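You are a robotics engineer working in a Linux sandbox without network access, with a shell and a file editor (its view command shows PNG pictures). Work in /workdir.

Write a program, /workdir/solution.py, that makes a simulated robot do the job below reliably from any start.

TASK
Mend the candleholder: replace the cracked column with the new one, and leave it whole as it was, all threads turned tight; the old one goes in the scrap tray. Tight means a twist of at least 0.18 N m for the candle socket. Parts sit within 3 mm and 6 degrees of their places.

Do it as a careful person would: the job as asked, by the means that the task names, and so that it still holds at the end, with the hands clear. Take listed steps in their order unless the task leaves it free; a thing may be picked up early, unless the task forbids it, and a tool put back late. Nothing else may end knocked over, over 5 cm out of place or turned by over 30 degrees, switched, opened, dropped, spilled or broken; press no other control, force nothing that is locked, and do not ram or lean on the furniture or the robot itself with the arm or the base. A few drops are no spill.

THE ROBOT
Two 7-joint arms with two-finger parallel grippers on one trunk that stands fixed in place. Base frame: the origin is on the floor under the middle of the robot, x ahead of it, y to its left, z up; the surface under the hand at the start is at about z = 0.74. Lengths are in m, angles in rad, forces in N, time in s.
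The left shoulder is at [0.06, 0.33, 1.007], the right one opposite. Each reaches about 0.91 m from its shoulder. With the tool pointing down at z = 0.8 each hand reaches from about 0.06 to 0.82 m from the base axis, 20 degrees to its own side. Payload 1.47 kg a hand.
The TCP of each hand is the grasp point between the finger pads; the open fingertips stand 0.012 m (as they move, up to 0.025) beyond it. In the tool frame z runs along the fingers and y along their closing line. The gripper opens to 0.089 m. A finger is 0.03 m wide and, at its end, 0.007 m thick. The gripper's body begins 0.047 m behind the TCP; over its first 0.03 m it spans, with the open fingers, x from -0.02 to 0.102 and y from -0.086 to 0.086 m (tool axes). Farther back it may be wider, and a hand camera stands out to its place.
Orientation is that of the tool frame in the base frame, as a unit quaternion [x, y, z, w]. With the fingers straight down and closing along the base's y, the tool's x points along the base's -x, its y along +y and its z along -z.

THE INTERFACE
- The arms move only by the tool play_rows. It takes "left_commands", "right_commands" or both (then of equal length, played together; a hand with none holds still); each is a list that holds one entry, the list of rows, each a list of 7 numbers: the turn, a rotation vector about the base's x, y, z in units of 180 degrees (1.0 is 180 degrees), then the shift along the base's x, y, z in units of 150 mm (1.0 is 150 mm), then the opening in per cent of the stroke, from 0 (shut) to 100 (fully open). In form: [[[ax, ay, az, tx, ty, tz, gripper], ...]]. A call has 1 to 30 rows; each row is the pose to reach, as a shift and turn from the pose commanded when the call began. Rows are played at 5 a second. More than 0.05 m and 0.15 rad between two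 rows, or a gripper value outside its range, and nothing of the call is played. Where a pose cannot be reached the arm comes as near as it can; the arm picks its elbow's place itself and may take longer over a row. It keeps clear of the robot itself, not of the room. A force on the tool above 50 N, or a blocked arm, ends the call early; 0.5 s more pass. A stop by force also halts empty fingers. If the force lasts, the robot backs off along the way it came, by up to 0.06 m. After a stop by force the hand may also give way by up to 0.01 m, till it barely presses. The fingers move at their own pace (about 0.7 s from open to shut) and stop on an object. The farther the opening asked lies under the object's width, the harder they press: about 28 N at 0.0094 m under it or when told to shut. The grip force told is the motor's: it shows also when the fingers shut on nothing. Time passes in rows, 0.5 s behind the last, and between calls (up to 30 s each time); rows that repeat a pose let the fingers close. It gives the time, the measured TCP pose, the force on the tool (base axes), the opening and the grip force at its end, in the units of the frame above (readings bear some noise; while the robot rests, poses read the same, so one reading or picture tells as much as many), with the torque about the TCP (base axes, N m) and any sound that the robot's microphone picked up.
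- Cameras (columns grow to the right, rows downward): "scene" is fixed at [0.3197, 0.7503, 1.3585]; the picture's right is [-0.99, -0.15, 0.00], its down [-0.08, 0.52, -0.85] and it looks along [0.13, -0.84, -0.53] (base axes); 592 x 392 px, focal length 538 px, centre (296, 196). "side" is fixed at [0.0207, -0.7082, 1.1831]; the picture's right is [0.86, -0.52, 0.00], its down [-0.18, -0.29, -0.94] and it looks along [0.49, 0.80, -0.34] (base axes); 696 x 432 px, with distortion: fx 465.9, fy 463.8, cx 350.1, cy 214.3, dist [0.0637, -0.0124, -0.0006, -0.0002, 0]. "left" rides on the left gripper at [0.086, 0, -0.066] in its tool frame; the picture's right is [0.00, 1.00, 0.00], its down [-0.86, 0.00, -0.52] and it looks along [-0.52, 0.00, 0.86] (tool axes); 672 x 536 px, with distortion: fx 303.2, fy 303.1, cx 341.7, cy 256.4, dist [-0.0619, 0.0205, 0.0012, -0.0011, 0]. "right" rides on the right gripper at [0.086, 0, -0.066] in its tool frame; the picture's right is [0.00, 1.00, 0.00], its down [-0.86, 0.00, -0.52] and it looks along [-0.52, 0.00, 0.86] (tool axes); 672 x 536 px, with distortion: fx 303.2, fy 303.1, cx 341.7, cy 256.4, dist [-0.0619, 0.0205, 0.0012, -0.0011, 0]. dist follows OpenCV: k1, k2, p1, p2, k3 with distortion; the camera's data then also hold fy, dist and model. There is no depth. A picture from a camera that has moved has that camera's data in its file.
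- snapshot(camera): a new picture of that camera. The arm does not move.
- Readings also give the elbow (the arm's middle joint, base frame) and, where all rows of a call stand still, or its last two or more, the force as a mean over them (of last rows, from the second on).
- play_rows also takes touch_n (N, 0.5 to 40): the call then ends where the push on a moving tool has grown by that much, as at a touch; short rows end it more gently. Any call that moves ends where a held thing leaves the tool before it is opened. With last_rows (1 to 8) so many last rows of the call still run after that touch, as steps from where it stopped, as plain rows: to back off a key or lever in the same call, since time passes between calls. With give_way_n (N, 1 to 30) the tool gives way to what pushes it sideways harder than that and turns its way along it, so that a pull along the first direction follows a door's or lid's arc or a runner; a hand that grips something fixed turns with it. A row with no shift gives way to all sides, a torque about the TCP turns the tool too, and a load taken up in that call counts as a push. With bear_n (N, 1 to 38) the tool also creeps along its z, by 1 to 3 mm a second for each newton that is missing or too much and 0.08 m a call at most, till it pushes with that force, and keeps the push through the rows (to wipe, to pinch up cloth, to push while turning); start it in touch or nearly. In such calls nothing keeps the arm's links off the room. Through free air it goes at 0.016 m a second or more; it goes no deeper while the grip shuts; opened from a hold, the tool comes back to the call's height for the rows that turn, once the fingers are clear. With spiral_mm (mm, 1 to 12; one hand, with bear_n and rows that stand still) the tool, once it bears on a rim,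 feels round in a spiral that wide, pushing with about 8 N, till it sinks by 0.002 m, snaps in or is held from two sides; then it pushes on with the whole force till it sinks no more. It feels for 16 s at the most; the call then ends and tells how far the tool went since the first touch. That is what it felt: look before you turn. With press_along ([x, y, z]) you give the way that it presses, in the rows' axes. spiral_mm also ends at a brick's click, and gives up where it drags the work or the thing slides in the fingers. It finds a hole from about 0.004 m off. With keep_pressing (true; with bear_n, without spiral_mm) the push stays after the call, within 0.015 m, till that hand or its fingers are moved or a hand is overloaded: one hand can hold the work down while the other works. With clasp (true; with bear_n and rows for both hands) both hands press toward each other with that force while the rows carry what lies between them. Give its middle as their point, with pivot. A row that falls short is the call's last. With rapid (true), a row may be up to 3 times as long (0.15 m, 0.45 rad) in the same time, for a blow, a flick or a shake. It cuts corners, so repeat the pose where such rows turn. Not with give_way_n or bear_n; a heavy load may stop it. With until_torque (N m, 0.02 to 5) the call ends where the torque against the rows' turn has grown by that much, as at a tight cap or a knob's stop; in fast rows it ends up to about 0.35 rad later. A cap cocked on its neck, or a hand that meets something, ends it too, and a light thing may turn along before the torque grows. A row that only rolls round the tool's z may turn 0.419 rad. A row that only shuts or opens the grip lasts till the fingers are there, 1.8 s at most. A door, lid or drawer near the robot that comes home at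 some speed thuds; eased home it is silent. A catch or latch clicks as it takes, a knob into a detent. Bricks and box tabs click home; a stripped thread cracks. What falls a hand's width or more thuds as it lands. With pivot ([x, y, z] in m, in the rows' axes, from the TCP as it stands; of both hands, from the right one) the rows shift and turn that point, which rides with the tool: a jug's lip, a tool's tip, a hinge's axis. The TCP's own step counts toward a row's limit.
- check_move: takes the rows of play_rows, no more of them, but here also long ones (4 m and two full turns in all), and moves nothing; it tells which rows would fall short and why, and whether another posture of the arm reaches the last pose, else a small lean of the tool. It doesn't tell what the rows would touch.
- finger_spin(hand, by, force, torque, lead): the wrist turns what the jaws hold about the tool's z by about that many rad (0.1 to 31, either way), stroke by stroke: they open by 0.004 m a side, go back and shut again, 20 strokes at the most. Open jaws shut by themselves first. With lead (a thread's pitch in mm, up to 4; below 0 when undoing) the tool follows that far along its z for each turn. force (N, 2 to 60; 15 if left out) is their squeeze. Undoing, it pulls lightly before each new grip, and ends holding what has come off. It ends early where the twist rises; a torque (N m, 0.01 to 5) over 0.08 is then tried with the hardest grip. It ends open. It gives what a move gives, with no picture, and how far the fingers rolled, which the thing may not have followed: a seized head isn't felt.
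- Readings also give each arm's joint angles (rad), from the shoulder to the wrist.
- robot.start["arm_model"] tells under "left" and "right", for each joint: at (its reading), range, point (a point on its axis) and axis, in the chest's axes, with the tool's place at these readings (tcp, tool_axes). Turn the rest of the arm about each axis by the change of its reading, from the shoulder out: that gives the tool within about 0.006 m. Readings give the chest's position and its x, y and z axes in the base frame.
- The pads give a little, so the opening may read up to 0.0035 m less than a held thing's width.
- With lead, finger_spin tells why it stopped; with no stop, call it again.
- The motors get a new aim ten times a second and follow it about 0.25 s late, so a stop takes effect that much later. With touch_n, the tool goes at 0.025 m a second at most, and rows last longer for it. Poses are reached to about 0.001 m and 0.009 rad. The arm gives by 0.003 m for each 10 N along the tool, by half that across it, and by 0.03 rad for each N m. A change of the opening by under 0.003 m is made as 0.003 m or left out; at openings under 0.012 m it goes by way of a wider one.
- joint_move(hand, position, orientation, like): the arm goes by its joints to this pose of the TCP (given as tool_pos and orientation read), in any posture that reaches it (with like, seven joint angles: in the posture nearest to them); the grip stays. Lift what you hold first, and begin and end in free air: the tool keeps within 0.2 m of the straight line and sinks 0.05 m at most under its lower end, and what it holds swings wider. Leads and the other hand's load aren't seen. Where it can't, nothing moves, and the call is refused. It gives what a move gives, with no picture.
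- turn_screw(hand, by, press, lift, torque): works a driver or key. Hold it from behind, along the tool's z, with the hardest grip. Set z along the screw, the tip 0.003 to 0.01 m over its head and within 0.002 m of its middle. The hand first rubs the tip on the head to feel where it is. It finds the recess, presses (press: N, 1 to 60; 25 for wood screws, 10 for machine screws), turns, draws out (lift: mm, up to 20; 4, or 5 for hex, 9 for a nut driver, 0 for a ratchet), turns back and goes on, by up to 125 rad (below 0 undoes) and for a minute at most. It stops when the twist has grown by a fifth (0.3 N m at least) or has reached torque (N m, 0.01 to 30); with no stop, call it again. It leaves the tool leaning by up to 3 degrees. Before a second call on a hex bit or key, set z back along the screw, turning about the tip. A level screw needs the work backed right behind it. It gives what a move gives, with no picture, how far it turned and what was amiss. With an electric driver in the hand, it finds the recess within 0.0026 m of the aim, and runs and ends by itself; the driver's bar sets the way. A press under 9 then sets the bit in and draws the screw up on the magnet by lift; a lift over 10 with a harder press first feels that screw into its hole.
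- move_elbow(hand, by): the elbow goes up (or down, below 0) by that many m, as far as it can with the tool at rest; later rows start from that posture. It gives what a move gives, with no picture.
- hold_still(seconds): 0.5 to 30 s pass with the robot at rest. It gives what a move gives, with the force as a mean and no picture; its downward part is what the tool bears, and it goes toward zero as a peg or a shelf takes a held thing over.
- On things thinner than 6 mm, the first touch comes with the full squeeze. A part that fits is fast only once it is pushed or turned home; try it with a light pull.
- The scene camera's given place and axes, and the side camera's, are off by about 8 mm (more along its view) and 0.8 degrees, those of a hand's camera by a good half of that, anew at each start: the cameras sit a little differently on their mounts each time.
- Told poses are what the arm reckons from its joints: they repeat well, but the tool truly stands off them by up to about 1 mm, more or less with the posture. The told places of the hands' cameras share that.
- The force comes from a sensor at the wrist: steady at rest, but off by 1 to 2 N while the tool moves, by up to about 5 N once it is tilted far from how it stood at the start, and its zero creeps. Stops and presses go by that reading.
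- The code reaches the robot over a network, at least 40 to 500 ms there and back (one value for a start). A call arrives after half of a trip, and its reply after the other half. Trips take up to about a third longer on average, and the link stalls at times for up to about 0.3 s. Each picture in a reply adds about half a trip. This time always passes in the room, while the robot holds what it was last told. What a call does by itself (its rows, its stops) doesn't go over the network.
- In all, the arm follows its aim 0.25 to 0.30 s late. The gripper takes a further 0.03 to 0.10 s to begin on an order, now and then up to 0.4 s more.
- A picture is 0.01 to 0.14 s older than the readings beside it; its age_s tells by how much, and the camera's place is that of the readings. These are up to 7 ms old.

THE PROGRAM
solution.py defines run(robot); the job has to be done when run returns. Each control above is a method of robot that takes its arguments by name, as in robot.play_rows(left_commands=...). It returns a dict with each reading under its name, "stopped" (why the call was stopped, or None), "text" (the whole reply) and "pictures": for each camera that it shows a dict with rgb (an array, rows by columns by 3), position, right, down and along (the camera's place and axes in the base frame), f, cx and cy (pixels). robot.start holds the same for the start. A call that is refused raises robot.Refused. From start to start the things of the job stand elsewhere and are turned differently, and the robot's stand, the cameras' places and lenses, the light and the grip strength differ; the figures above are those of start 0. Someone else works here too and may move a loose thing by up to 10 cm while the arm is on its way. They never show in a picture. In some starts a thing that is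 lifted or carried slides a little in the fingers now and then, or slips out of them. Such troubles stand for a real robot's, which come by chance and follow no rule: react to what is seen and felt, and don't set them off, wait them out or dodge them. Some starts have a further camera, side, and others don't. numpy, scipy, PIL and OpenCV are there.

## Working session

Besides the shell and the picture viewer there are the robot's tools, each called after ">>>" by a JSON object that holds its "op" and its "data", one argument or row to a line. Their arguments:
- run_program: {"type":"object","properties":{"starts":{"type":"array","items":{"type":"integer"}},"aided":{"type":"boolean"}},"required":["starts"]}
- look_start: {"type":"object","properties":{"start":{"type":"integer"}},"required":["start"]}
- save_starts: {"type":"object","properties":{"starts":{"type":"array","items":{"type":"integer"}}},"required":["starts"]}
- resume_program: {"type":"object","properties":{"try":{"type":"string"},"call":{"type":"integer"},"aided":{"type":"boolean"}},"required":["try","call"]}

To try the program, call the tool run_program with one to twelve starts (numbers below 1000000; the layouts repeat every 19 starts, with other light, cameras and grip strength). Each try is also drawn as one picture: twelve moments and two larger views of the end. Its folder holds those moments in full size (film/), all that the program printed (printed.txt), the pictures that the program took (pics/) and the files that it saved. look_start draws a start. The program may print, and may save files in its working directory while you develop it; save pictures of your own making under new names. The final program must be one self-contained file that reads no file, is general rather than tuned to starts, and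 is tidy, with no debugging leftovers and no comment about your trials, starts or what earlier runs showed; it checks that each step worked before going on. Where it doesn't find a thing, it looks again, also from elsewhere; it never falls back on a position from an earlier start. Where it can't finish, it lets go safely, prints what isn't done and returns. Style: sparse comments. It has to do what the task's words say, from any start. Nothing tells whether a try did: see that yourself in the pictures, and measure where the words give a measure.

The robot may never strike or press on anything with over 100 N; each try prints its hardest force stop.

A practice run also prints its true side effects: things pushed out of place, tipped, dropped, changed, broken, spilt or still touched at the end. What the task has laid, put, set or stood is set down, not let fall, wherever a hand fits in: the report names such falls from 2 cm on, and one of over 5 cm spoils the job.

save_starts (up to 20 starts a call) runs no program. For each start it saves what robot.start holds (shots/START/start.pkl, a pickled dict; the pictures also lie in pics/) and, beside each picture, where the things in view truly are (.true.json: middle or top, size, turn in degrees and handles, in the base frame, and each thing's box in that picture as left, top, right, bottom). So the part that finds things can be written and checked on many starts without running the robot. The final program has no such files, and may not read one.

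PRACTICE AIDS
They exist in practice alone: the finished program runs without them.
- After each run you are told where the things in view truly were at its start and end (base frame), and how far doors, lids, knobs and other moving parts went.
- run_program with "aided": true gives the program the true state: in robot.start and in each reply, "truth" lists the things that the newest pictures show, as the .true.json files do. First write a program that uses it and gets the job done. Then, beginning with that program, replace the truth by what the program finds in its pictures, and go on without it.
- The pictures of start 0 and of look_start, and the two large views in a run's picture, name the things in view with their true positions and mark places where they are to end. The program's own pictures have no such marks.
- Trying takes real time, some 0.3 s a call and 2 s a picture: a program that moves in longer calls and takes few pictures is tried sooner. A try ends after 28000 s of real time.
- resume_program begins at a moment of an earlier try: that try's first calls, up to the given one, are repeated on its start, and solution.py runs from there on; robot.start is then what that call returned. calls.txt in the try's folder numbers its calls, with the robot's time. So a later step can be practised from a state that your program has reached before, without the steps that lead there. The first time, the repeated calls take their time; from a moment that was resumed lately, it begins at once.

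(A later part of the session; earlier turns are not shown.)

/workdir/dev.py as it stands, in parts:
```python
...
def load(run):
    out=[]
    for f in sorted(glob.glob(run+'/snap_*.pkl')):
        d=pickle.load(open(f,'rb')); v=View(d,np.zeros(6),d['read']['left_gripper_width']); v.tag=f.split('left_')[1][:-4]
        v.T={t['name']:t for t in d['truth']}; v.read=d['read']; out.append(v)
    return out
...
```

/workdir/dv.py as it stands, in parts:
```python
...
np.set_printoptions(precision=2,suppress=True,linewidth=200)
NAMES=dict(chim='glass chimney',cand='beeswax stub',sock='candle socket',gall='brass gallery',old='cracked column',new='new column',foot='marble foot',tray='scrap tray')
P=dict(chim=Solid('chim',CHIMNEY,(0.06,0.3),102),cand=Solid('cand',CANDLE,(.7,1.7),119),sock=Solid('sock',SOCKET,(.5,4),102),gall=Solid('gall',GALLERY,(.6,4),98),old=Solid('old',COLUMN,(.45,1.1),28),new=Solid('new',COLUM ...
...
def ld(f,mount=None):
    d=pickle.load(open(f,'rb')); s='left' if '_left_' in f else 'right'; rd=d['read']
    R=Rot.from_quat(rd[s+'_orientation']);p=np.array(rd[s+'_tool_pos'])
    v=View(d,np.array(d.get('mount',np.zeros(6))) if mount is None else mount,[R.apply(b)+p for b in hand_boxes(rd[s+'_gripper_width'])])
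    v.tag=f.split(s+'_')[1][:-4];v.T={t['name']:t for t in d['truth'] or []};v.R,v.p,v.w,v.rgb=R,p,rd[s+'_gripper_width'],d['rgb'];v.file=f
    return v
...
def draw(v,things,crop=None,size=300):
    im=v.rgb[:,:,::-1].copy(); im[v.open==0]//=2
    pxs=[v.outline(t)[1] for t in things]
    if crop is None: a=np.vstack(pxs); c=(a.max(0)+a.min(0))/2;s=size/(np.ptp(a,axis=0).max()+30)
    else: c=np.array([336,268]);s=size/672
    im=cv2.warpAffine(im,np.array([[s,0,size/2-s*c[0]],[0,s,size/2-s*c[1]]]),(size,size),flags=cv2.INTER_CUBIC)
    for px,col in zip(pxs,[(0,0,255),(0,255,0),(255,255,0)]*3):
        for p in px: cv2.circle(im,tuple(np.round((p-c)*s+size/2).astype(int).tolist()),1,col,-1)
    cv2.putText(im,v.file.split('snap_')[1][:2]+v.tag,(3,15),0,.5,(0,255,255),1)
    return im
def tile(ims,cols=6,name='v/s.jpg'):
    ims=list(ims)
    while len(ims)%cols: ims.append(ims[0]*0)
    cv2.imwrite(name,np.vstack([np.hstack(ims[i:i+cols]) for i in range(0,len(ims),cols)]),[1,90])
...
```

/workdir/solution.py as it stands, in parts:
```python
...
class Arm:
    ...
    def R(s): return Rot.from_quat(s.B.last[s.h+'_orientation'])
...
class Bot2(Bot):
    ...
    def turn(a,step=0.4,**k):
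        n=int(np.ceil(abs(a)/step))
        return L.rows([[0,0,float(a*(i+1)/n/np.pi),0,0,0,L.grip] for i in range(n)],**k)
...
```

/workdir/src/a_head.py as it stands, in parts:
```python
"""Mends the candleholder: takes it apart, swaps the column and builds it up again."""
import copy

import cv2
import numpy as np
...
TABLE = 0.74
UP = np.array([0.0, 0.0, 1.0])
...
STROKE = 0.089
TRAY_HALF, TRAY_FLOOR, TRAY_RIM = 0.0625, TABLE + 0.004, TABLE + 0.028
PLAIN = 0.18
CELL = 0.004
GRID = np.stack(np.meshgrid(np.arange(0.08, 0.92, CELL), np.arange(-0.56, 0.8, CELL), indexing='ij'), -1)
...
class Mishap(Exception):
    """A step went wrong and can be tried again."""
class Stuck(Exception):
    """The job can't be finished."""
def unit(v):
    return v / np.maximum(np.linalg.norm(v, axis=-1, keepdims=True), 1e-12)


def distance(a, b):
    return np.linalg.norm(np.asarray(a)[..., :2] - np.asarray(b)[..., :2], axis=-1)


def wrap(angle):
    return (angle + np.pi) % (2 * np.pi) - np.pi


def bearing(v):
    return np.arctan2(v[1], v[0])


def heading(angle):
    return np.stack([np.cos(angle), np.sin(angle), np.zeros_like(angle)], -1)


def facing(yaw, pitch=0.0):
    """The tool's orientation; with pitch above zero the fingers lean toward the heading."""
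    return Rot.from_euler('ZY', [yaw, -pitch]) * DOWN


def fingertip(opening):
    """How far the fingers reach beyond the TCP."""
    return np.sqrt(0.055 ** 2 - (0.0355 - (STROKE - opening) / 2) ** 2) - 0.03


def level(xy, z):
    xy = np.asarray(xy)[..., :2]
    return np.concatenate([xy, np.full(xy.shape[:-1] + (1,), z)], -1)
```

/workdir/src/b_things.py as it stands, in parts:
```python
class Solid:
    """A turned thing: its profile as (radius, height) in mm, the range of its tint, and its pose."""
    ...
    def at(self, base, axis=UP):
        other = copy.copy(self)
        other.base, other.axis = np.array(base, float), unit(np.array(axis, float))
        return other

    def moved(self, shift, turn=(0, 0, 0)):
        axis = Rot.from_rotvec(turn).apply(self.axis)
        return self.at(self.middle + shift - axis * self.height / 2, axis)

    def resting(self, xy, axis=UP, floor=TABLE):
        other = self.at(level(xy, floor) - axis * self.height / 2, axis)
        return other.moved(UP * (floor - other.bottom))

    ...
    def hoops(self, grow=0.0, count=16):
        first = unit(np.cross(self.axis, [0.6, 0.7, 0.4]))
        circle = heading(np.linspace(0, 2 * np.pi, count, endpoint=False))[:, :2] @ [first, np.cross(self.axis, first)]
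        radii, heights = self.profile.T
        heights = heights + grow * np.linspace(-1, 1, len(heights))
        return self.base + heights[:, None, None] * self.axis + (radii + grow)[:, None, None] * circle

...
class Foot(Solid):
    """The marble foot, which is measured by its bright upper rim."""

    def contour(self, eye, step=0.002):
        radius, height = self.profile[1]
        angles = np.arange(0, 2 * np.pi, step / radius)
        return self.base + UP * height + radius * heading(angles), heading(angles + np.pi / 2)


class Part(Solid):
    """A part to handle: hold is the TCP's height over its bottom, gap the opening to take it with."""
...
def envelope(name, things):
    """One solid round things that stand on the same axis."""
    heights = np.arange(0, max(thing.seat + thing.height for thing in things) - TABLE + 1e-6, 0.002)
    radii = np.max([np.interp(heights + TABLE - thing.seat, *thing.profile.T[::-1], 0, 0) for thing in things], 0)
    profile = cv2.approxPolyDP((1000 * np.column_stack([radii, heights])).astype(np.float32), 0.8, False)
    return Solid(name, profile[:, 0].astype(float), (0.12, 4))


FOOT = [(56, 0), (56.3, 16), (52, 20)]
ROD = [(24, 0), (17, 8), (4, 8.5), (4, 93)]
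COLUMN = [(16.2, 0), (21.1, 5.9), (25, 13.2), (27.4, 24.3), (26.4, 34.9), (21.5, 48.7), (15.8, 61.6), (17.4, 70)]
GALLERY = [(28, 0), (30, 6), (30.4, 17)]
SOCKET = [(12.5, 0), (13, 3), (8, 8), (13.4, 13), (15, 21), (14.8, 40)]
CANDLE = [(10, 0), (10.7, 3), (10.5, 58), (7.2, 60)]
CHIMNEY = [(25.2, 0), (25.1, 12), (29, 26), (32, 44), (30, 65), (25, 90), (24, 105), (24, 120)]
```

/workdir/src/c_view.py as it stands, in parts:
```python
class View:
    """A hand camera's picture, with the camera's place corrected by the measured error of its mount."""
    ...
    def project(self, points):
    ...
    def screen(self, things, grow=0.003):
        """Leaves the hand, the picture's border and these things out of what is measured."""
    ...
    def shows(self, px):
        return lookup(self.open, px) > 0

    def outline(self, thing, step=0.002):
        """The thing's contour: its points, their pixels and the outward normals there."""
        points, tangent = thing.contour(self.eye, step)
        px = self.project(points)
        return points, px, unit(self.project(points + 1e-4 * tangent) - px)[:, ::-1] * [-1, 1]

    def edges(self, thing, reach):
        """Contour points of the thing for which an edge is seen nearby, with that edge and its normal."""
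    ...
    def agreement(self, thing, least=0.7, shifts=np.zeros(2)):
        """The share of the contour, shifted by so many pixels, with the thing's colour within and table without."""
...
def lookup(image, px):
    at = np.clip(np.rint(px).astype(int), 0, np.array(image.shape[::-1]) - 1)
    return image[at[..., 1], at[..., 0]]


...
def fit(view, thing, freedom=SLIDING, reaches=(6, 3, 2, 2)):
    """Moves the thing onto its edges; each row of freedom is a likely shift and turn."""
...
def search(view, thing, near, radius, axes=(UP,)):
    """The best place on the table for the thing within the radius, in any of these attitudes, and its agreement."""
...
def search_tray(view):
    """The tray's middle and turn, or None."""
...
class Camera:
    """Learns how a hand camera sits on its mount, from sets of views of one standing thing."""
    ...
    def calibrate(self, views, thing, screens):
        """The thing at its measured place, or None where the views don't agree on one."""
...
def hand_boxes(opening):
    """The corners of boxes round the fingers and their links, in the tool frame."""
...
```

```bash
cd /workdir && cat > src/d_arm.py <<'E'
class Arm:
    """One arm. A pose is x, y, z, yaw and pitch; the load is kept in the tool frame."""

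    def __init__(self, robot, side):
        self.robot, self.side = robot, side
        self.sense = 1 if side == 'left' else -1
        self.shoulder = np.array([0.06, 0.33 * self.sense])
        self.camera = Camera()
        self.grip, self.load = 100.0, None
        self.read(robot.start)

    def read(self, reply):
        self.place = np.array(reply[self.side + '_tool_pos'])
        self.turn = Rot.from_quat(reply[self.side + '_orientation'])
        self.width = reply[self.side + '_gripper_width']
        self.torque = reply[self.side + '_ft_torque'][2]
        self.wrist = reply[self.side + '_joint angles'][6]
        _, across, along = self.turn.as_matrix().T
        self.yaw = bearing(across) - np.pi / 2
        self.pitch = np.arctan2(along @ heading(self.yaw), -along[2])

    @property
    def pose(self):
        return np.array([*self.place, self.yaw, self.pitch])

    @property
    def held(self):
        return self.load.at(self.place + self.turn.apply(self.load.base), self.turn.apply(self.load.axis))

    def hold(self, part):
        back = self.turn.inv()
        self.load = part.at(back.apply(part.base - self.place), back.apply(part.axis))

    def reaches(self, xy):
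        return 0.17 < distance(xy, self.shoulder) < 0.67

    def azimuth(self, xy):
        return bearing(xy[:2] - self.shoulder)

    def wrist_at(self, xy, yaw):
        return wrap(self.sense * (yaw - self.azimuth(xy)) - np.pi)

    def unwound(self, xy, yaw):
        """The yaw, give or take full turns, that the wrist reaches without passing its limit."""
        likely = self.yaw + wrap(self.azimuth(xy) - self.azimuth(self.place))
        likely += self.sense * (self.wrist_at(xy, yaw) - self.wrist)
        return likely + wrap(yaw - likely)

    def play(self, rows, **options):
        """Plays rows of turn and shift, and tells whether they were stopped."""
        rows = [[*map(float, row[:3] / np.pi), *map(float, row[3:] / 0.15), self.grip] for row in np.array(rows)]
        reply = self.robot.play_rows(**{self.side + '_commands': [rows]}, **options)
        self.read(reply)
        if self.load and self.width < 0.012:
            self.load = None
            raise Mishap('it is not in the fingers')
        return reply['stopped'] is not None

    def follow(self, stations, pace=0.035, **options):
        stations = list(stations)
        while stations:
            poses = [self.pose]
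            poses[0][3] = stations[0][3] + wrap(self.yaw - stations[0][3]) if options.pop('going', 0) else self.yaw
            for station in stations:
                step = station - poses[-1]
                count = int(max(np.linalg.norm(step[:3]) / pace, np.linalg.norm(step[3:]) / 0.125)) + 1
                poses += list(np.linspace(poses[-1], station, count + 1)[1:])
            poses, stations = poses[1:24], poses[24:]
            rows = [np.r_[(facing(*pose[3:]) * self.turn.inv()).as_rotvec(), pose[:3] - self.place] for pose in poses]
            if self.play(rows + rows[-1:] * (not stations), **options):
                return True
            options['going'] = 1
        return False

    def go(self, place, pitch=0.0, pace=0.035, **options):
        return self.follow([np.array([*place, self.yaw, pitch])], pace, **options)

    def shift(self, step, pace=0.035, **options):
        count = min(int(np.linalg.norm(step) / pace) + 1, 30)
        return self.play(np.linspace(np.zeros(6), np.r_[0, 0, 0, step], count + 1)[1:], **options)

    def settle(self, place):
        for _ in range(3):
            if np.linalg.norm(self.place - place) < 0.0005:
                break
            self.go(place)

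    def roll(self, angle, pace=0.4, **options):
        count = int(np.ceil(abs(angle) / pace - 1e-9)) or 1
        return self.play(np.linspace(np.zeros(6), [0, 0, angle, 0, 0, 0], count + 1)[1:], **options)

    def roll_to(self, wrist):
        self.roll(self.sense * (wrist - self.wrist))

    def jaws(self, opening):
        self.grip = 100 * float(np.clip(opening / STROKE, 0, 1))
        self.play(np.zeros((2, 6)))

    def look(self):
        picture = self.robot.snapshot(camera=self.side)['pictures'][self.side]
        return View(picture, self.camera.mount, [self.place + self.turn.apply(box) for box in hand_boxes(self.width)])


E
python - <<'E'
s=open('/workdir/src/d_arm.py').read()
a=s.index('    def follow');b=s.index('    def go(')
s=s[:a]+'''    def follow(self, stations, pace=0.035, **options):
        yaw = self.yaw
        while len(stations):
            poses = [np.array([*self.place, yaw + wrap(self.yaw - yaw), self.pitch])]
            for station in stations:
                step = station - poses[-1]
                count = int(max(np.linalg.norm(step[:3]) / pace, np.linalg.norm(step[3:]) / 0.125)) + 1
                poses += list(np.linspace(poses[-1], station, count + 1)[1:])
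            poses, stations = poses[1:24], poses[24:]
            rows = [np.r_[(facing(*pose[3:]) * self.turn.inv()).as_rotvec(), pose[:3] - self.place] for pose in poses]
            if self.play(rows if stations else rows + rows[-1:], **options):
                return True
            yaw = poses[-1][3]
        return False

'''+s[b:]
open('/workdir/src/d_arm.py','w').write(s)
E
cat > src/e_job.py <<'E'
class Bench:
    """What is known of the table and the things on it, and how a hand moves among them."""

    def __init__(self, robot):
        self.left, self.right = Arm(robot, 'left'), Arm(robot, 'right')
        self.foot = Foot('marble foot', FOOT, (0.3, 0.8))
        self.rod = Solid('rod', ROD, seat=20)
        self.old = Part('cracked column', COLUMN, (0.45, 1.1), seat=28, hold=39, gap=85)
        self.new = Part('new column', COLUMN, (0.2, 0.5), seat=28, hold=39, gap=85)
        self.gallery = Part('gallery', GALLERY, (0.6, 4), seat=98, hold=24, gap=85)
        self.socket = Part('candle socket', SOCKET, (0.5, 4), seat=102, hold=44, gap=50)
        self.candle = Part('candle', CANDLE, (0.7, 1.7), seat=119, hold=52, gap=50)
        self.chimney = Part('chimney', CHIMNEY, (0.06, 0.3), seat=102, hold=103, gap=89)
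        self.stack = [self.old, self.gallery, self.socket, self.candle, self.chimney]
        self.loose = {}
        self.tray = None
        self.bare = np.zeros(GRID.shape[:2], bool)
        self.room, self.clutter = np.zeros(GRID.shape[:2]), np.zeros((0, 3))

    def holder(self):
        return envelope('candleholder', [self.foot, self.rod] + self.stack).at(self.foot.base)

    def on_foot(self):
        return [thing.at(level(self.foot.base, thing.seat)) for thing in [self.rod] + self.stack]

    def things(self, but=None):
        loose = [thing for part, thing in self.loose.items() if part is not but]
        return loose if but is self.foot or self.foot.base is None else loose + [self.holder()]

    def obstacles(self, but=None):
        points = [thing.hoops().reshape(-1, 3) for thing in self.things(but)] + [self.clutter]
        if self.tray:
            angles = np.arange(0, 2 * np.pi, 0.15)
            reach = TRAY_HALF / np.abs(heading(angles)).max(1)
            points.append(level(self.tray[0], TRAY_RIM) + reach[:, None] * heading(angles + self.tray[1]))
        return np.vstack(points)

    def chart(self, view):
        """Notes where the table is bare; all else that is unknown counts as rising steeply."""
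        px = view.project(level(GRID, TABLE))
        self.bare |= view.shows(px) & (np.abs(lookup(view.tint, px)) < 0.7 * PLAIN)
        for thing in self.things():
            self.bare |= distance(GRID, thing.middle) < thing.radius + 0.03
        if self.tray:
            self.bare |= distance(GRID, self.tray[0]) < 1.7 * TRAY_HALF
        unknown = ndimage.binary_opening(~self.bare, np.ones((5, 5)))
        unknown[[0, -1]] = unknown[:, [0, -1]] = True
        self.room = CELL * ndimage.distance_transform_edt(~unknown)
        tops = TABLE + np.minimum(0.01 + 2.5 * CELL * ndimage.distance_transform_edt(unknown), 0.27)
        self.clutter = np.dstack([GRID, tops])[::3, ::3][unknown[::3, ::3]]

    @staticmethod
    def headroom(arm, xy, yaw, obstacles, margin):
        """The lowest height of the TCP at which the hand and its load keep clear of the obstacles."""
        behind = (xy[:2] - obstacles[:, :2]) @ heading(yaw)[:2]
        across = np.abs((xy[:2] - obstacles[:, :2]) @ heading(yaw + np.pi / 2)[:2])
        boxes = [(-0.03, 0.115, 0.088, -0.045), (-0.015, 0.015, arm.width / 2 + 0.014, fingertip(arm.width))]
        if arm.load:
            corners = arm.load.hoops().reshape(-1, 3)
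            boxes.append((corners[:, 0].min(), corners[:, 0].max(), *corners[:, 1:].max(0)))
        return max(obstacles[(behind > front - margin) & (behind < back + margin) & (across < half + margin), 2]
                   .max(initial=0) + drop + margin for front, back, half, drop in boxes)

    def choose_yaw(self, arm, place, but, yaws=None):
        """The first of the yaws that leaves the hand room at this place."""
        if yaws is None:
            yaws = arm.sense * np.pi / 2 + np.radians(sorted(range(-165, 181, 15), key=abs))
        obstacles = self.obstacles(but)
        for margin in (0.03, 0.015, 0.003):
            for yaw in yaws:
                if abs(arm.wrist_at(place, yaw)) < 2.5 and self.headroom(arm, place, yaw, obstacles, margin) < place[2]:
                    return yaw
        return None

    def travel(self, arm, place, yaw):
        """Takes the upright hand to the place, no higher than the things on the way ask for."""
        goal = np.array([*place, arm.unwound(place, yaw), 0])
        length = distance(place, arm.place)
        path = np.linspace(arm.pose, goal, int(max(length / 0.02, abs(goal[3] - arm.yaw) / 0.12)) + 2)
        obstacles = self.obstacles()
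        needs = np.array([self.headroom(arm, pose, pose[3], obstacles, 0.022) for pose in path])
        run = np.linspace(0, length, len(path))
        path[:, 2] = np.maximum(path[:, 2], (needs - 1.5 * np.abs(run - run[:, None])).max(1))
        path[1:-1, 2] = ndimage.maximum_filter1d(path[:, 2], 3)[1:-1]
        if arm.follow([*path, goal]) or distance(arm.place, place) > 0.02:
            raise Mishap('the hand did not get there')

    def rest(self, arm):
        if arm.place[2] < 1.03:
            arm.go(level(arm.place, 1.03))
        place = np.array([0.25, 0.42 * arm.sense, 1.12])
        arm.follow([np.array([*place, arm.unwound(place, arm.sense * np.pi / 2), 0])])

    def look_outs(self, arm):
        """Views of the whole table, from high above."""
        for x, y, yaw in [(0.5, 0.2, np.pi), (0.42, -0.05, np.pi), (0.4, 0.05, 4.4), (0.45, 0.1, 1.2), (0.45, 0.4, 2.2)]:
            place = np.array([x, y * arm.sense, 1.12])
            arm.follow([np.array([*level(arm.place, max(arm.place[2], 1.08)), arm.yaw, 0]),
                        np.array([*place, arm.unwound(place, yaw * arm.sense), 0])])
            yield arm.look()

    def survey(self):
        self.rest(self.right)
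        holder = envelope('candleholder', [self.foot, self.rod] + self.stack)
        best = {holder: (None, 0.6), self.new: (None, 0.75)}
        views = []
        for view in self.look_outs(self.left):
            views.append(view)
            self.tray = self.tray or search_tray(view)
            for thing in best:
                best[thing] = max(best[thing], search(view, thing, (0.45, 0.1), 0.6), key=lambda found: found[1])
            if len(views) > 1 and self.tray and all(found for found, _ in best.values()):
                break
        else:
            raise Stuck('the candleholder, the new column and the tray were not all found')
        self.foot.base, self.loose[self.new] = best[holder][0].base, best[self.new][0]
        for view in views:
            self.chart(view)

    def sight_holder(self, arm, more=0):
        """Hovers over the holder and measures the foot, and the camera with it, from opposite sides."""
        for _ in range(3):
            yaw = np.pi / 2 if arm.wrist_at(self.foot.base, np.pi / 2) < -0.7 else arm.azimuth(self.foot.base) + 2
            obstacles = self.obstacles()
            sweep = max(self.headroom(arm, self.foot.base, a, obstacles, 0.02) for a in np.arange(0, 6.2, 0.4))
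            self.travel(arm, level(self.foot.base, max(self.holder().top + 0.045, sweep)), yaw + np.pi)
            views = [arm.look()]
            for _ in range(1 + more):
                arm.roll(-np.pi / (1 + more))
                views.append(arm.look())
            foot = arm.camera.calibrate(views, self.foot, self.on_foot())
            if foot:
                self.foot.base = foot.base
                for view in views:
                    self.chart(view)
                return
            self.find_holder(arm, views)
        raise Stuck('the candleholder could not be measured')

    def find_holder(self, arm, views):
        for view in itertools.chain(views, self.look_outs(arm)):
            view.screen([arm.held] if arm.load else [])
            found, score = search(view, self.holder(), self.foot.base, 0.16)
            if score > 0.6:
                self.foot.base = found.base
                return
        raise Stuck('the candleholder is not to be seen')

    def check_foot(self, arm, view):
        """Measures the foot anew in one view, and tells whether it is still about there."""
        view.screen(self.on_foot() + ([arm.held] if arm.load else []))
        foot = fit(view, self.foot)
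        points, edge, normal = view.edges(foot, 2)
        sharp = np.abs(((edge - view.project(points)) * normal).sum(1)) < 0.7
        if sharp.sum() < max(30, 0.6 * view.shows(view.outline(foot)[1]).sum()):
            return False
        self.foot.base = foot.base
        return True


class Job(Bench):
    def mend(self):
        self.survey()
        self.sight_holder(self.left, more=1)
        for part in self.chimney, self.candle, self.socket, self.gallery:
            yield f'take off the {part.name}'
            self.handle(part, self.park)
        yield 'put the cracked column in the tray'
        self.handle(self.old, self.discard)
        for part in self.new, self.gallery, self.socket, self.candle, self.chimney:
            yield f'fit the {part.name}'
            self.handle(part, self.assemble)

    def handle(self, part, deliver):
        """Takes the part from wherever it is and delivers it, starting again after each mishap."""
        arm = self.left
        for _ in range(10):
            try:
                if arm.load:
                    self.park(arm, part)
                if part not in self.stack and part not in self.loose:
                    self.find(arm, part)
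                if part in self.stack:
                    self.take_off(arm, part)
                else:
                    self.pick(arm, part)
                return deliver(arm, part)
            except Mishap as mishap:
                print(f'{part.name}: {mishap}')
        raise Stuck(f'too many mishaps with the {part.name}')

    def find(self, arm, part):
        near = arm.place.copy()
        arm.go(level(near, max(near[2], 1.02)))
        arm.jaws(STROKE)
        for yaw in (0.5 * np.pi, np.pi, 1.5 * np.pi):
            self.travel(arm, level(near, 1.02), yaw)
            arm.look()
        raise Stuck('lost')

    def grasp(self, arm, part, thing):
        arm.jaws(0)
        self.loose.pop(part, None)
        if not 0.6 * part.radius < arm.width / 2 < part.radius + 0.004:
            arm.jaws(part.gap)
            raise Mishap('the fingers did not close on it')
        across = heading(arm.yaw + np.pi / 2)
        arm.hold(thing.moved(across * ((arm.place - thing.middle) @ across)))
        self.taken = arm.load

    def inspect(self, arm):
        """Measures how the load sits in the fingers, and tells whether it still sits as it was taken."""
        view = arm.look()
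        view.screen(self.things())
        x, y, z = arm.turn.as_matrix().T
        freedom = np.vstack([np.column_stack([[x, y, z], np.zeros((3, 3))]) * 0.001, np.r_[0, 0, 0, y * 0.02]])
        best = fit(view, arm.held, freedom, (3, 2, 2))
        if view.agreement(best, 0.25) < 0.7:
            guesses = [arm.held.moved(x * side - UP * down, y * lean) for down in np.arange(-0.008, 0.06, 0.004)
                       for side in (-0.008, 0, 0.008) for lean in np.arange(-0.6, 0.61, 0.2)]
            guesses = sorted(guesses, key=lambda guess: -view.agreement(guess, 0.25))[:8]
            best = max([best] + [fit(view, guess, 4 * freedom) for guess in guesses],
                       key=lambda guess: view.agreement(guess, 0.25))
        if view.agreement(best, 0.25) < 0.45:
            return view, False
        arm.hold(best)
        return view, (np.linalg.norm(arm.load.middle - self.taken.middle) < 0.002
                      and np.linalg.norm(arm.load.axis - self.taken.axis) < 0.05)

    def draw_off(self, arm):
        """Lifts the load straight up until it is seen to be clear of the holder."""
        for _ in range(4):
            short = self.holder().top + 0.025 - arm.held.bottom
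            start = arm.place
            if arm.shift(UP * short, 0.005, touch_n=6):
                arm.go(start, pace=0.004, touch_n=12)
                self.release(arm)
                raise Mishap('it does not come up freely')
            self.inspect(arm)
            if arm.held.bottom > self.holder().top + 0.018:
                return

    def release(self, arm):
        arm.load = None
        arm.jaws(arm.width + 0.018)
        arm.shift(arm.turn.apply([0, 0, -0.065]))

    def take_off(self, arm, part):
        arm.jaws(part.gap)
        self.sight_holder(arm)
        place = level(self.foot.base, part.seat + part.hold)
        yaw = self.choose_yaw(arm, place, self.foot)
        if yaw is None:
            raise Stuck('there is no room for the hand at the candleholder')
        self.travel(arm, level(place, arm.place[2]), yaw)
        if arm.go(place, pace=0.005, touch_n=5) or not self.check_foot(arm, arm.look()):
            arm.shift(UP * 0.07)
            raise Mishap('the candleholder is not where it was')
        arm.settle(level(self.foot.base, place[2]))
        rise = self.unscrew(arm) if part is self.socket else 0
        self.stack.remove(part)
        self.grasp(arm, part, part.at(level(self.foot.base, part.seat + rise)))
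        self.draw_off(arm)

    def regrip(self, arm, wrist, rise):
        """A new grip on the socket, which stands so much over its seat, with the wrist at this angle."""
        arm.jaws(0.042)
        arm.roll_to(wrist)
        if not self.check_foot(arm, arm.look()):
            arm.shift(UP * 0.06)
            raise Mishap('the candleholder is not where it was')
        arm.settle(level(self.foot.base, self.socket.seat + self.socket.hold + np.clip(rise, 0.001, THREAD)))
        arm.jaws(0)

    def unscrew(self, arm):
        for stroke in range(10):
            self.regrip(arm, -SWEEP / 2, stroke * SWEEP * LEAD)
            # a firm push keeps the foot from turning while the thread is still tight
            firm = 0.8 if stroke == 0 else 0
            if firm:
                arm.roll(firm, 0.1, bear_n=12)
            arm.roll(SWEEP - firm, 0.35, bear_n=2)
            height = arm.place[2]
            if (stroke + 1) * SWEEP * LEAD > THREAD and not arm.shift(UP * 0.006, 0.001, touch_n=3.5):
                return THREAD + arm.place[2] - height
        raise Stuck('the candle socket does not come off')

    def screw_on(self, arm):
        turned = min(0.9, arm.wrist + 2.6)
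        arm.roll(-turned, bear_n=4)
        for _ in range(10):
            self.regrip(arm, SWEEP / 2, THREAD - turned * LEAD)
            slack, wrist = arm.torque, arm.wrist
            stopped = arm.roll(-SWEEP, 0.25, bear_n=10, until_torque=0.15)
            turned += wrist - arm.wrist
            if stopped and self.tighten(arm, slack):
                return
        raise Stuck('the candle socket does not get tight')

    def tighten(self, arm, slack):
        twists = [0.0]
        while len(twists) < 16 and arm.wrist > -2.8 and twists[-1] < 0.3:
            arm.roll(-0.07, 0.04, bear_n=8, keep_pressing=True)
            twists.append(arm.torque - max(slack, 0))
            if max(twists[:-2], default=0) > max(0.22, *twists[-2:]):
                break
        print(f'socket tightened with {max(twists):.2f} N m')
        return max(twists) > 0.22

    def pick(self, arm, part):
        """Takes the part, standing on the table, from above."""
        arm.jaws(part.gap)
        for _ in range(4):
            thing = self.loose[part]
            yaw = self.choose_yaw(arm, level(thing.base, TABLE + part.hold), part)
            if yaw is None:
                raise Stuck(f'there is no room for the hand at the {part.name}')
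            self.travel(arm, level(thing.base, thing.top + 0.045), yaw)
            view = arm.look()
            view.screen(self.things(part))
            thing, score = search(view, part, thing.base, 0.04)
            if score < 0.7:
                thing, score = search(view, part, arm.place, 0.15)
            if score < 0.7:
                break
            self.loose[part] = thing
            if distance(thing.base, arm.place) > 0.012:
                continue
            arm.go(level(thing.base, arm.place[2]))
            if not arm.go(level(thing.base, TABLE + part.hold), pace=0.005, touch_n=5):
                view = arm.look()
                view.screen(self.things(part))
                thing = fit(view, thing)
                if view.agreement(thing, 0.3) > 0.6:
                    arm.settle(level(thing.base, TABLE + part.hold))
                    self.grasp(arm, part, thing)
                    arm.shift(UP * 0.03, 0.01)
                    return
            arm.shift(UP * 0.07)
        del self.loose[part]
        raise Mishap('it is not where it was')

    def free_spot(self, arm, part, near):
        """The free place on the table next to near where the hand can set a part down and take it again."""
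        spots = GRID[::4, ::4].reshape(-1, 2)
        gaps = [self.room[::4, ::4].ravel() - 0.08]
        gaps += [distance(spots, thing.middle) - thing.radius - 0.115 for thing in self.things(part)]
        if self.tray:
            gaps.append(distance(spots, self.tray[0]) - 0.18)
        reach = distance(spots, arm.shoulder)
        cost = distance(spots, near) - 10 * np.minimum(np.min(gaps, 0), 0) + 10 * ((reach < 0.25) | (reach > 0.6))
        return spots[cost.argmin()]

    def set_down(self, arm, part, xy, floor):
        """Stands the load on the floor below by touch and lets go."""
        self.inspect(arm)
        lean = np.arctan2(arm.load.axis[0], -arm.load.axis[2])
        arm.go(level(arm.place + level(xy - arm.held.middle[:2], 0), max(arm.place[2], arm.place[2] + floor + 0.02 - arm.held.bottom)),
               -lean if abs(lean) > 0.05 else 0)
        if not arm.shift(UP * (floor - 0.012 - arm.held.bottom), 0.004, touch_n=3):
            raise Mishap('it did not touch down')
        if arm.held.bottom > floor + 0.006:
            self.inspect(arm)
            if arm.held.bottom > floor + 0.008:
                arm.shift(UP * 0.03)
                raise Mishap('something is in its way')
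        thing = part.resting(arm.held.middle, floor=floor)
        self.release(arm)
        return thing

    def carry(self, arm, xy, height, floor):
        """Brings the load's bottom to this height, with the hand so turned that it can go on down to the floor."""
        drop = arm.place[2] - arm.held.bottom
        yaw = self.choose_yaw(arm, level(xy, floor + drop), None)
        self.travel(arm, level(xy, height + drop), np.pi / 2 * arm.sense if yaw is None else yaw)

    def park(self, arm, part):
        spot = self.free_spot(arm, part, self.foot.base)
        self.carry(arm, spot, TABLE + 0.03, TABLE)
        thing = self.set_down(arm, part, spot, TABLE)
        view = arm.look()
        view.screen(self.things())
        thing, score = search(view, part, thing.base, 0.035)
        if score < 0.65:
            raise Mishap('it does not stand where it was put')
        self.loose[part] = thing

    def discard(self, arm, part):
        for _ in range(4):
            middle = self.tray[0]
            spot = middle + unit(arm.shoulder - middle) * np.clip(distance(middle, arm.shoulder) - 0.66, 0, 0.02)
            self.carry(arm, spot, TRAY_RIM + 0.025, TRAY_FLOOR)
            view = arm.look()
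            view.screen([arm.held])
            tray = search_tray(view)
            if tray is None:
                raise Stuck('tray lost')
            self.tray = tray
            if distance(tray[0], middle) < 0.012:
                self.set_down(arm, part, spot + tray[0] - middle, TRAY_FLOOR)
                arm.look()
                return
        raise Stuck('the tray does not stay put')

    def assemble(self, arm, part):
        """Lowers the load onto the holder and feels that it is home."""
        home = part.seat + (THREAD if part is self.socket else 0)
        if not self.inspect(arm)[1]:
            raise Mishap('it has slid in the fingers')
        for _ in range(4):
            top, drop = self.holder().top, arm.place[2] - arm.held.bottom
            yaw = self.choose_yaw(arm, level(self.foot.base, home + drop), self.foot)
            if yaw is None:
                raise Stuck('there is no room for the hand at the candleholder')
            self.travel(arm, level(self.foot.base, top + 0.025 + drop), yaw)
            view, firm = self.inspect(arm)
            if not firm:
                raise Mishap('it has slid in the fingers')
            if not self.check_foot(arm, view):
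                self.find_holder(arm, [view])
                continue
            arm.settle(arm.place + level(self.foot.base, top + 0.004) - arm.held.base)
            stopped = arm.shift(UP * (home - 0.004 - arm.held.base[2]), 0.004, touch_n=7)
            if stopped and arm.held.base[2] > home + 0.0025:
                arm.play(np.zeros((5, 6)), bear_n=8, spiral_mm=4)
                if arm.held.base[2] > home + 0.0025:
                    arm.shift(UP * (home - 0.004 - arm.held.base[2]), 0.004, touch_n=7)
            if arm.held.base[2] < home + 0.0025:
                arm.load = None
                self.stack.append(part)
                if part is self.socket:
                    self.screw_on(arm)
                self.release(arm)
                return
            self.draw_off(arm)
        raise Mishap('it does not go home')


def run(robot):
    job = Job(robot)
    step = 'find the things'
    try:
        for step in job.mend():
            print(step)
        job.rest(job.left)
        print('The candleholder is mended.')
    except (Stuck, Mishap, robot.Refused) as why:
        print(f'Not done: could not {step}: {why}')
E
python - <<'E'
s=open('/workdir/src/a_head.py').read()
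s=s.replace("import copy\n","import copy\nimport itertools\n").replace("PLAIN = 0.18","THREAD, LEAD, SWEEP = 0.005, 0.00125 / (2 * np.pi), 4.5\nPLAIN = 0.18")
open('/workdir/src/a_head.py','w').write(s)
E
cat > src/z_debug.py <<'E'


# ---- development logging only ----
import builtins, pickle, sys, traceback, time
np.set_printoptions(precision=2, suppress=True, linewidth=200)
_f = open('log.txt', 'w')
_S = dict(t=0, n=0, calls=0, T={}, last={}, job=None, ref=None)
_N = {'cracked column': 'cracked column', 'new column': 'new column', 'gallery': 'brass gallery', 'candle socket': 'candle socket', 'candle': 'beeswax stub', 'chimney': 'glass chimney'}
def log(*a): builtins.print('%d %.1f' % (_S['calls'], _S['t']), *a, file=_f, flush=True)
def print(*a):
    log('PRINT', *a)
    if not str(a[0]).startswith(('take off', 'fit the', 'put the')): builtins.print(*a)
def _where():
    return [f.name for f in traceback.extract_stack() if f.name not in ('call', '_where', '<lambda>', 'play', 'follow', 'look', 'run', '_run', 'mend', 'handle', 'wrapped') and 'solution' in f.filename]
class _Robot:
    def __init__(s, r):
        s.r = r; s.start = r.start; s.Refused = r.Refused; _S['last'] = dict(r.start)
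        _S['T'] = {t['name']: t for t in r.start.get('truth', []) if 'centre' in t}
    def __getattr__(s, name):
        def call(**k):
            _S['calls'] += 1
            try: r = getattr(s.r, name)(**k)
            except s.r.Refused as e:
                log('REFUSED', name, e, _where()); raise
            _S['last'].update(r); _S['t'] = r.get('t', _S['t']); job = _S['job']; L = _S['last']
            side = 'right' if 'right_commands' in k or k.get('camera') == 'right' else 'left'
            arm = getattr(job, side) if job else None
            p = np.array(L[side + '_tool_pos']); R = Rot.from_quat(L[side + '_orientation'])
            held = _N[arm.load.name] if arm and arm.load else None
            for t in r.get('truth', []):
                n = t['name']
                if 'centre' not in t: continue
                c = np.array(t['centre'])
                if n == held:
                    rel = R.inv().apply(c - p); ref = _S['ref']
                    if ref is None or ref[2] != n or np.linalg.norm(rel - ref[0]) > 0.0022 or abs(t['tilt'] - ref[1]) > 2:
                        log('  HELD' if ref is None or ref[2] != n else '  SLID', n, np.round(rel * 1e3, 1), 'tilt', t['tilt'], 'w', L[side + '_gripper_width'], 'z', p[2], _where()); _S['ref'] = (rel, t['tilt'], n)
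                elif n in _S['T'] and np.linalg.norm(c - _S['T'][n]['centre']) > 0.0035:
                    log('  MOVED', n, _S['T'][n]['centre'], '->', t['centre'], t['yaw'], 'tilt', t['tilt'], 'hand', p.tolist(), _where())
                _S['T'][n] = t
            if not held: _S['ref'] = None
            if name == 'snapshot':
                d = dict(r['pictures'][k['camera']]); d['truth'] = r.get('truth'); d['read'] = {a: b for a, b in L.items() if a.startswith(('left_', 'right_'))}
                d['mount'] = arm.camera.mount.tolist(); d['load'] = arm.load and (arm.load.name, arm.load.base.tolist(), arm.load.axis.tolist())
                d['rgb'] = cv2.imencode('.png', np.asarray(d['rgb']))[1].tobytes()
                pickle.dump(d, open('snap_%03d_%s_%s.pkl' % (_S['n'], side, '-'.join(_where()[-2:])), 'wb')); _S['n'] += 1
            elif name == 'play_rows':
                ex = [l for l in r['text'].split('\n') if not l.startswith(('left_', 'right_', 'chest', 't:', 'taken')) and 'joints allow' not in l and 'as much as' not in l and 'torque grew' not in l]
                opts = {a: b for a, b in k.items() if 'commands' not in a}
                if ex: log('  TEXT', ex, _where())
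                if opts: log('   .', opts, bool(r['stopped']), p.tolist(), 'F', L[side + '_ft_force'], 'Tz', L[side + '_ft_torque'][2], 'w', L[side + '_gripper_width'], 'j7', L[side + '_joint angles'][6], 'footyaw', _S['T'].get('marble foot', {}).get('yaw'), _where())
                if L[side + '_elbow'][2] < 1.05 or abs(L[side + '_joint angles'][6]) > 2.95: log('  POSTURE', L[side + '_elbow'], L[side + '_joint angles'], _where())
            return r
        return call
def _trace(cls, name, after):
    f = getattr(cls, name)
    def wrapped(self, *a, **k):
        r = f(self, *a, **k); after(self, r, *a); return r
    setattr(cls, name, wrapped)
def _err(thing, name):
    t = _S['T'].get(name)
    return np.round((thing.middle - t['centre'])[:3] * 1e3, 1) if t else None
_trace(Job, '__init__', lambda s, r, *a: _S.update(job=s))
_trace(Camera, 'calibrate', lambda s, r, *a: log('  cal', s.mount[:3] * 1e3, np.degrees(s.mount[3:]), r and _err(r, 'marble foot')))
_trace(Bench, 'check_foot', lambda s, r, *a: log('  foot', r, s.foot.base[:2] * 1e3, _err(s.foot, 'marble foot')))
_trace(Job, 'inspect', lambda s, r, arm: log('  insp', arm.load.name, r[1], '%.2f' % r[0].agreement(arm.held, .25), 'd', (arm.load.middle - s.taken.middle) * 1e3, 'lean %.1f' % np.degrees(arm.load.axis[0] - s.taken.axis[0]), 'xy', arm.load.middle[:2] * 1e3, 'err', _err(arm.held, _N[arm.load.name]), _S['n'] - 1))
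_run = run
def run(robot):
    t0 = time.process_time()
    try: (experiment if 'experiment' in globals() else _run)(_Robot(robot))
    except Exception:
        log(traceback.format_exc()); builtins.print(traceback.format_exc()[-900:])
    builtins.print('t', _S['t'], 'calls', _S['calls'], 'pics', _S['n'], 'cpu', round(time.process_time() - t0))
E
cat > build.sh <<'E'
#!/bin/bash
# build.sh [final | experiment.py]
cd /workdir
cat src/a_head.py src/b_things.py src/c_view.py src/d_arm.py src/e_job.py > solution.py
[ "$1" = final ] || cat src/z_debug.py $1 >> solution.py
python -c "import ast;ast.parse(open('solution.py').read())"; wc -l solution.py
E
chmod +x build.sh && ./build.sh && python - <<'E'
s=open('/workdir/dv.py').read()
s=s.replace("rd=d['read']\n","rd=d['read']\n    if isinstance(d['rgb'],bytes): d['rgb']=cv2.imdecode(np.frombuffer(d['rgb'],np.uint8),1)\n").replace(";v.file=f",";v.file=f;v.load=d.get('load')").replace("split('snap_')[1][:2]+v.tag","split('snap_')[1][:3]+v.tag")
open('/workdir/dv.py','w').write(s)
E
```

```text
999 solution.py
```

>>> {"op": "run_program", "data": {
  "starts": [2],
  "aided": true
}}

```text
start 2: the program ran to its end; ended at 40 s after 13 calls; force stops 0; side effects: none; picture: runs/012_start2/film.png
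truly, at the start (base frame, m): marble foot middle [0.441, 0.143, 0.796], turned -106.0 degrees; new column middle [0.317, 0.036, 0.775], turned -170.0 degrees; brass gallery middle [0.441, 0.143, 0.846], turned -106.0 degrees; beeswax stub middle [0.441, 0.143, 0.889], turned -106.0 degrees; glass chimney middle [0.441, 0.143, 0.902], turned -106.0 degrees; candle socket middle [0.441, 0.143, 0.862], turned -106.0 degrees; cracked column middle [0.441, 0.143, 0.803], turned -106.0 degrees; lamp scrap top [0.38, -0.27, 0.744], turned -90.0 degrees; scrap tray middle [0.38, -0.27, 0.754], turned -90.0 degrees; leaflet middle [0.686, 0.151, 0.873], turned -84.0 degrees
truly, at the end (base frame, m): marble foot middle [0.441, 0.143, 0.796], turned -106.0 degrees; new column middle [0.317, 0.036, 0.775], turned -170.0 degrees; brass gallery middle [0.441, 0.143, 0.846], turned -106.0 degrees; beeswax stub middle [0.441, 0.143, 0.889], turned -106.0 degrees; glass chimney middle [0.441, 0.143, 0.902], turned -106.0 degrees; candle socket middle [0.441, 0.143, 0.862], turned -106.0 degrees; cracked column middle [0.441, 0.143, 0.803], turned -106.0 degrees; lamp scrap top [0.38, -0.27, 0.744], turned -90.0 degrees; scrap tray middle [0.38, -0.27, 0.754], turned -90.0 degrees
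Not done: could not find the things: the candleholder, the new column and the tray were not all found
t 39.9 calls 13 pics 5 cpu 15
```

```bash
cd /workdir && cat runs/012_start2/log.txt; cat > t10.py <<'E'
from dv import *
ims=[]
for f in sorted(glob.glob(sys.argv[1]+'/snap_*.pkl'))[:5]:
    v=ld(f); r=[search(v,P[k],(.45,.1),.6) for k in('hold','new')]
    print(v.p,[(round(s,2),g and g.base) for g,s in r],search_tray(v))
    ims.append(draw(v,[g for g,s in r if g],crop=1,size=500))
tile(ims,3)
E
python t10.py runs/012_start2
```

```text
13 39.9 PRINT Not done: could not find the things: the candleholder, the new column and the tray were not all found
[0.5  0.2  1.12] [(np.float64(0.6), array([0.44, 0.15, 0.74])), (np.float64(0.95), array([0.32, 0.04, 0.74]))] None
[ 0.42 -0.05  1.12] [(np.float64(0.77), array([0.43, 0.15, 0.74])), (np.float64(0.98), array([0.31, 0.04, 0.74]))] None
[0.4  0.05 1.12] [(np.float64(0.69), array([0.43, 0.14, 0.74])), (np.float64(0.96), array([0.31, 0.03, 0.74]))] None
[0.45 0.1  1.12] [(np.float64(0.74), array([0.45, 0.15, 0.74])), (np.float64(0.99), array([0.32, 0.04, 0.74]))] None
[0.45 0.4  1.12] [(np.float64(0.27), array([0.62, 0.33, 0.74])), (np.float64(0.47), array([0.59, 0.33, 0.74]))] None
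```

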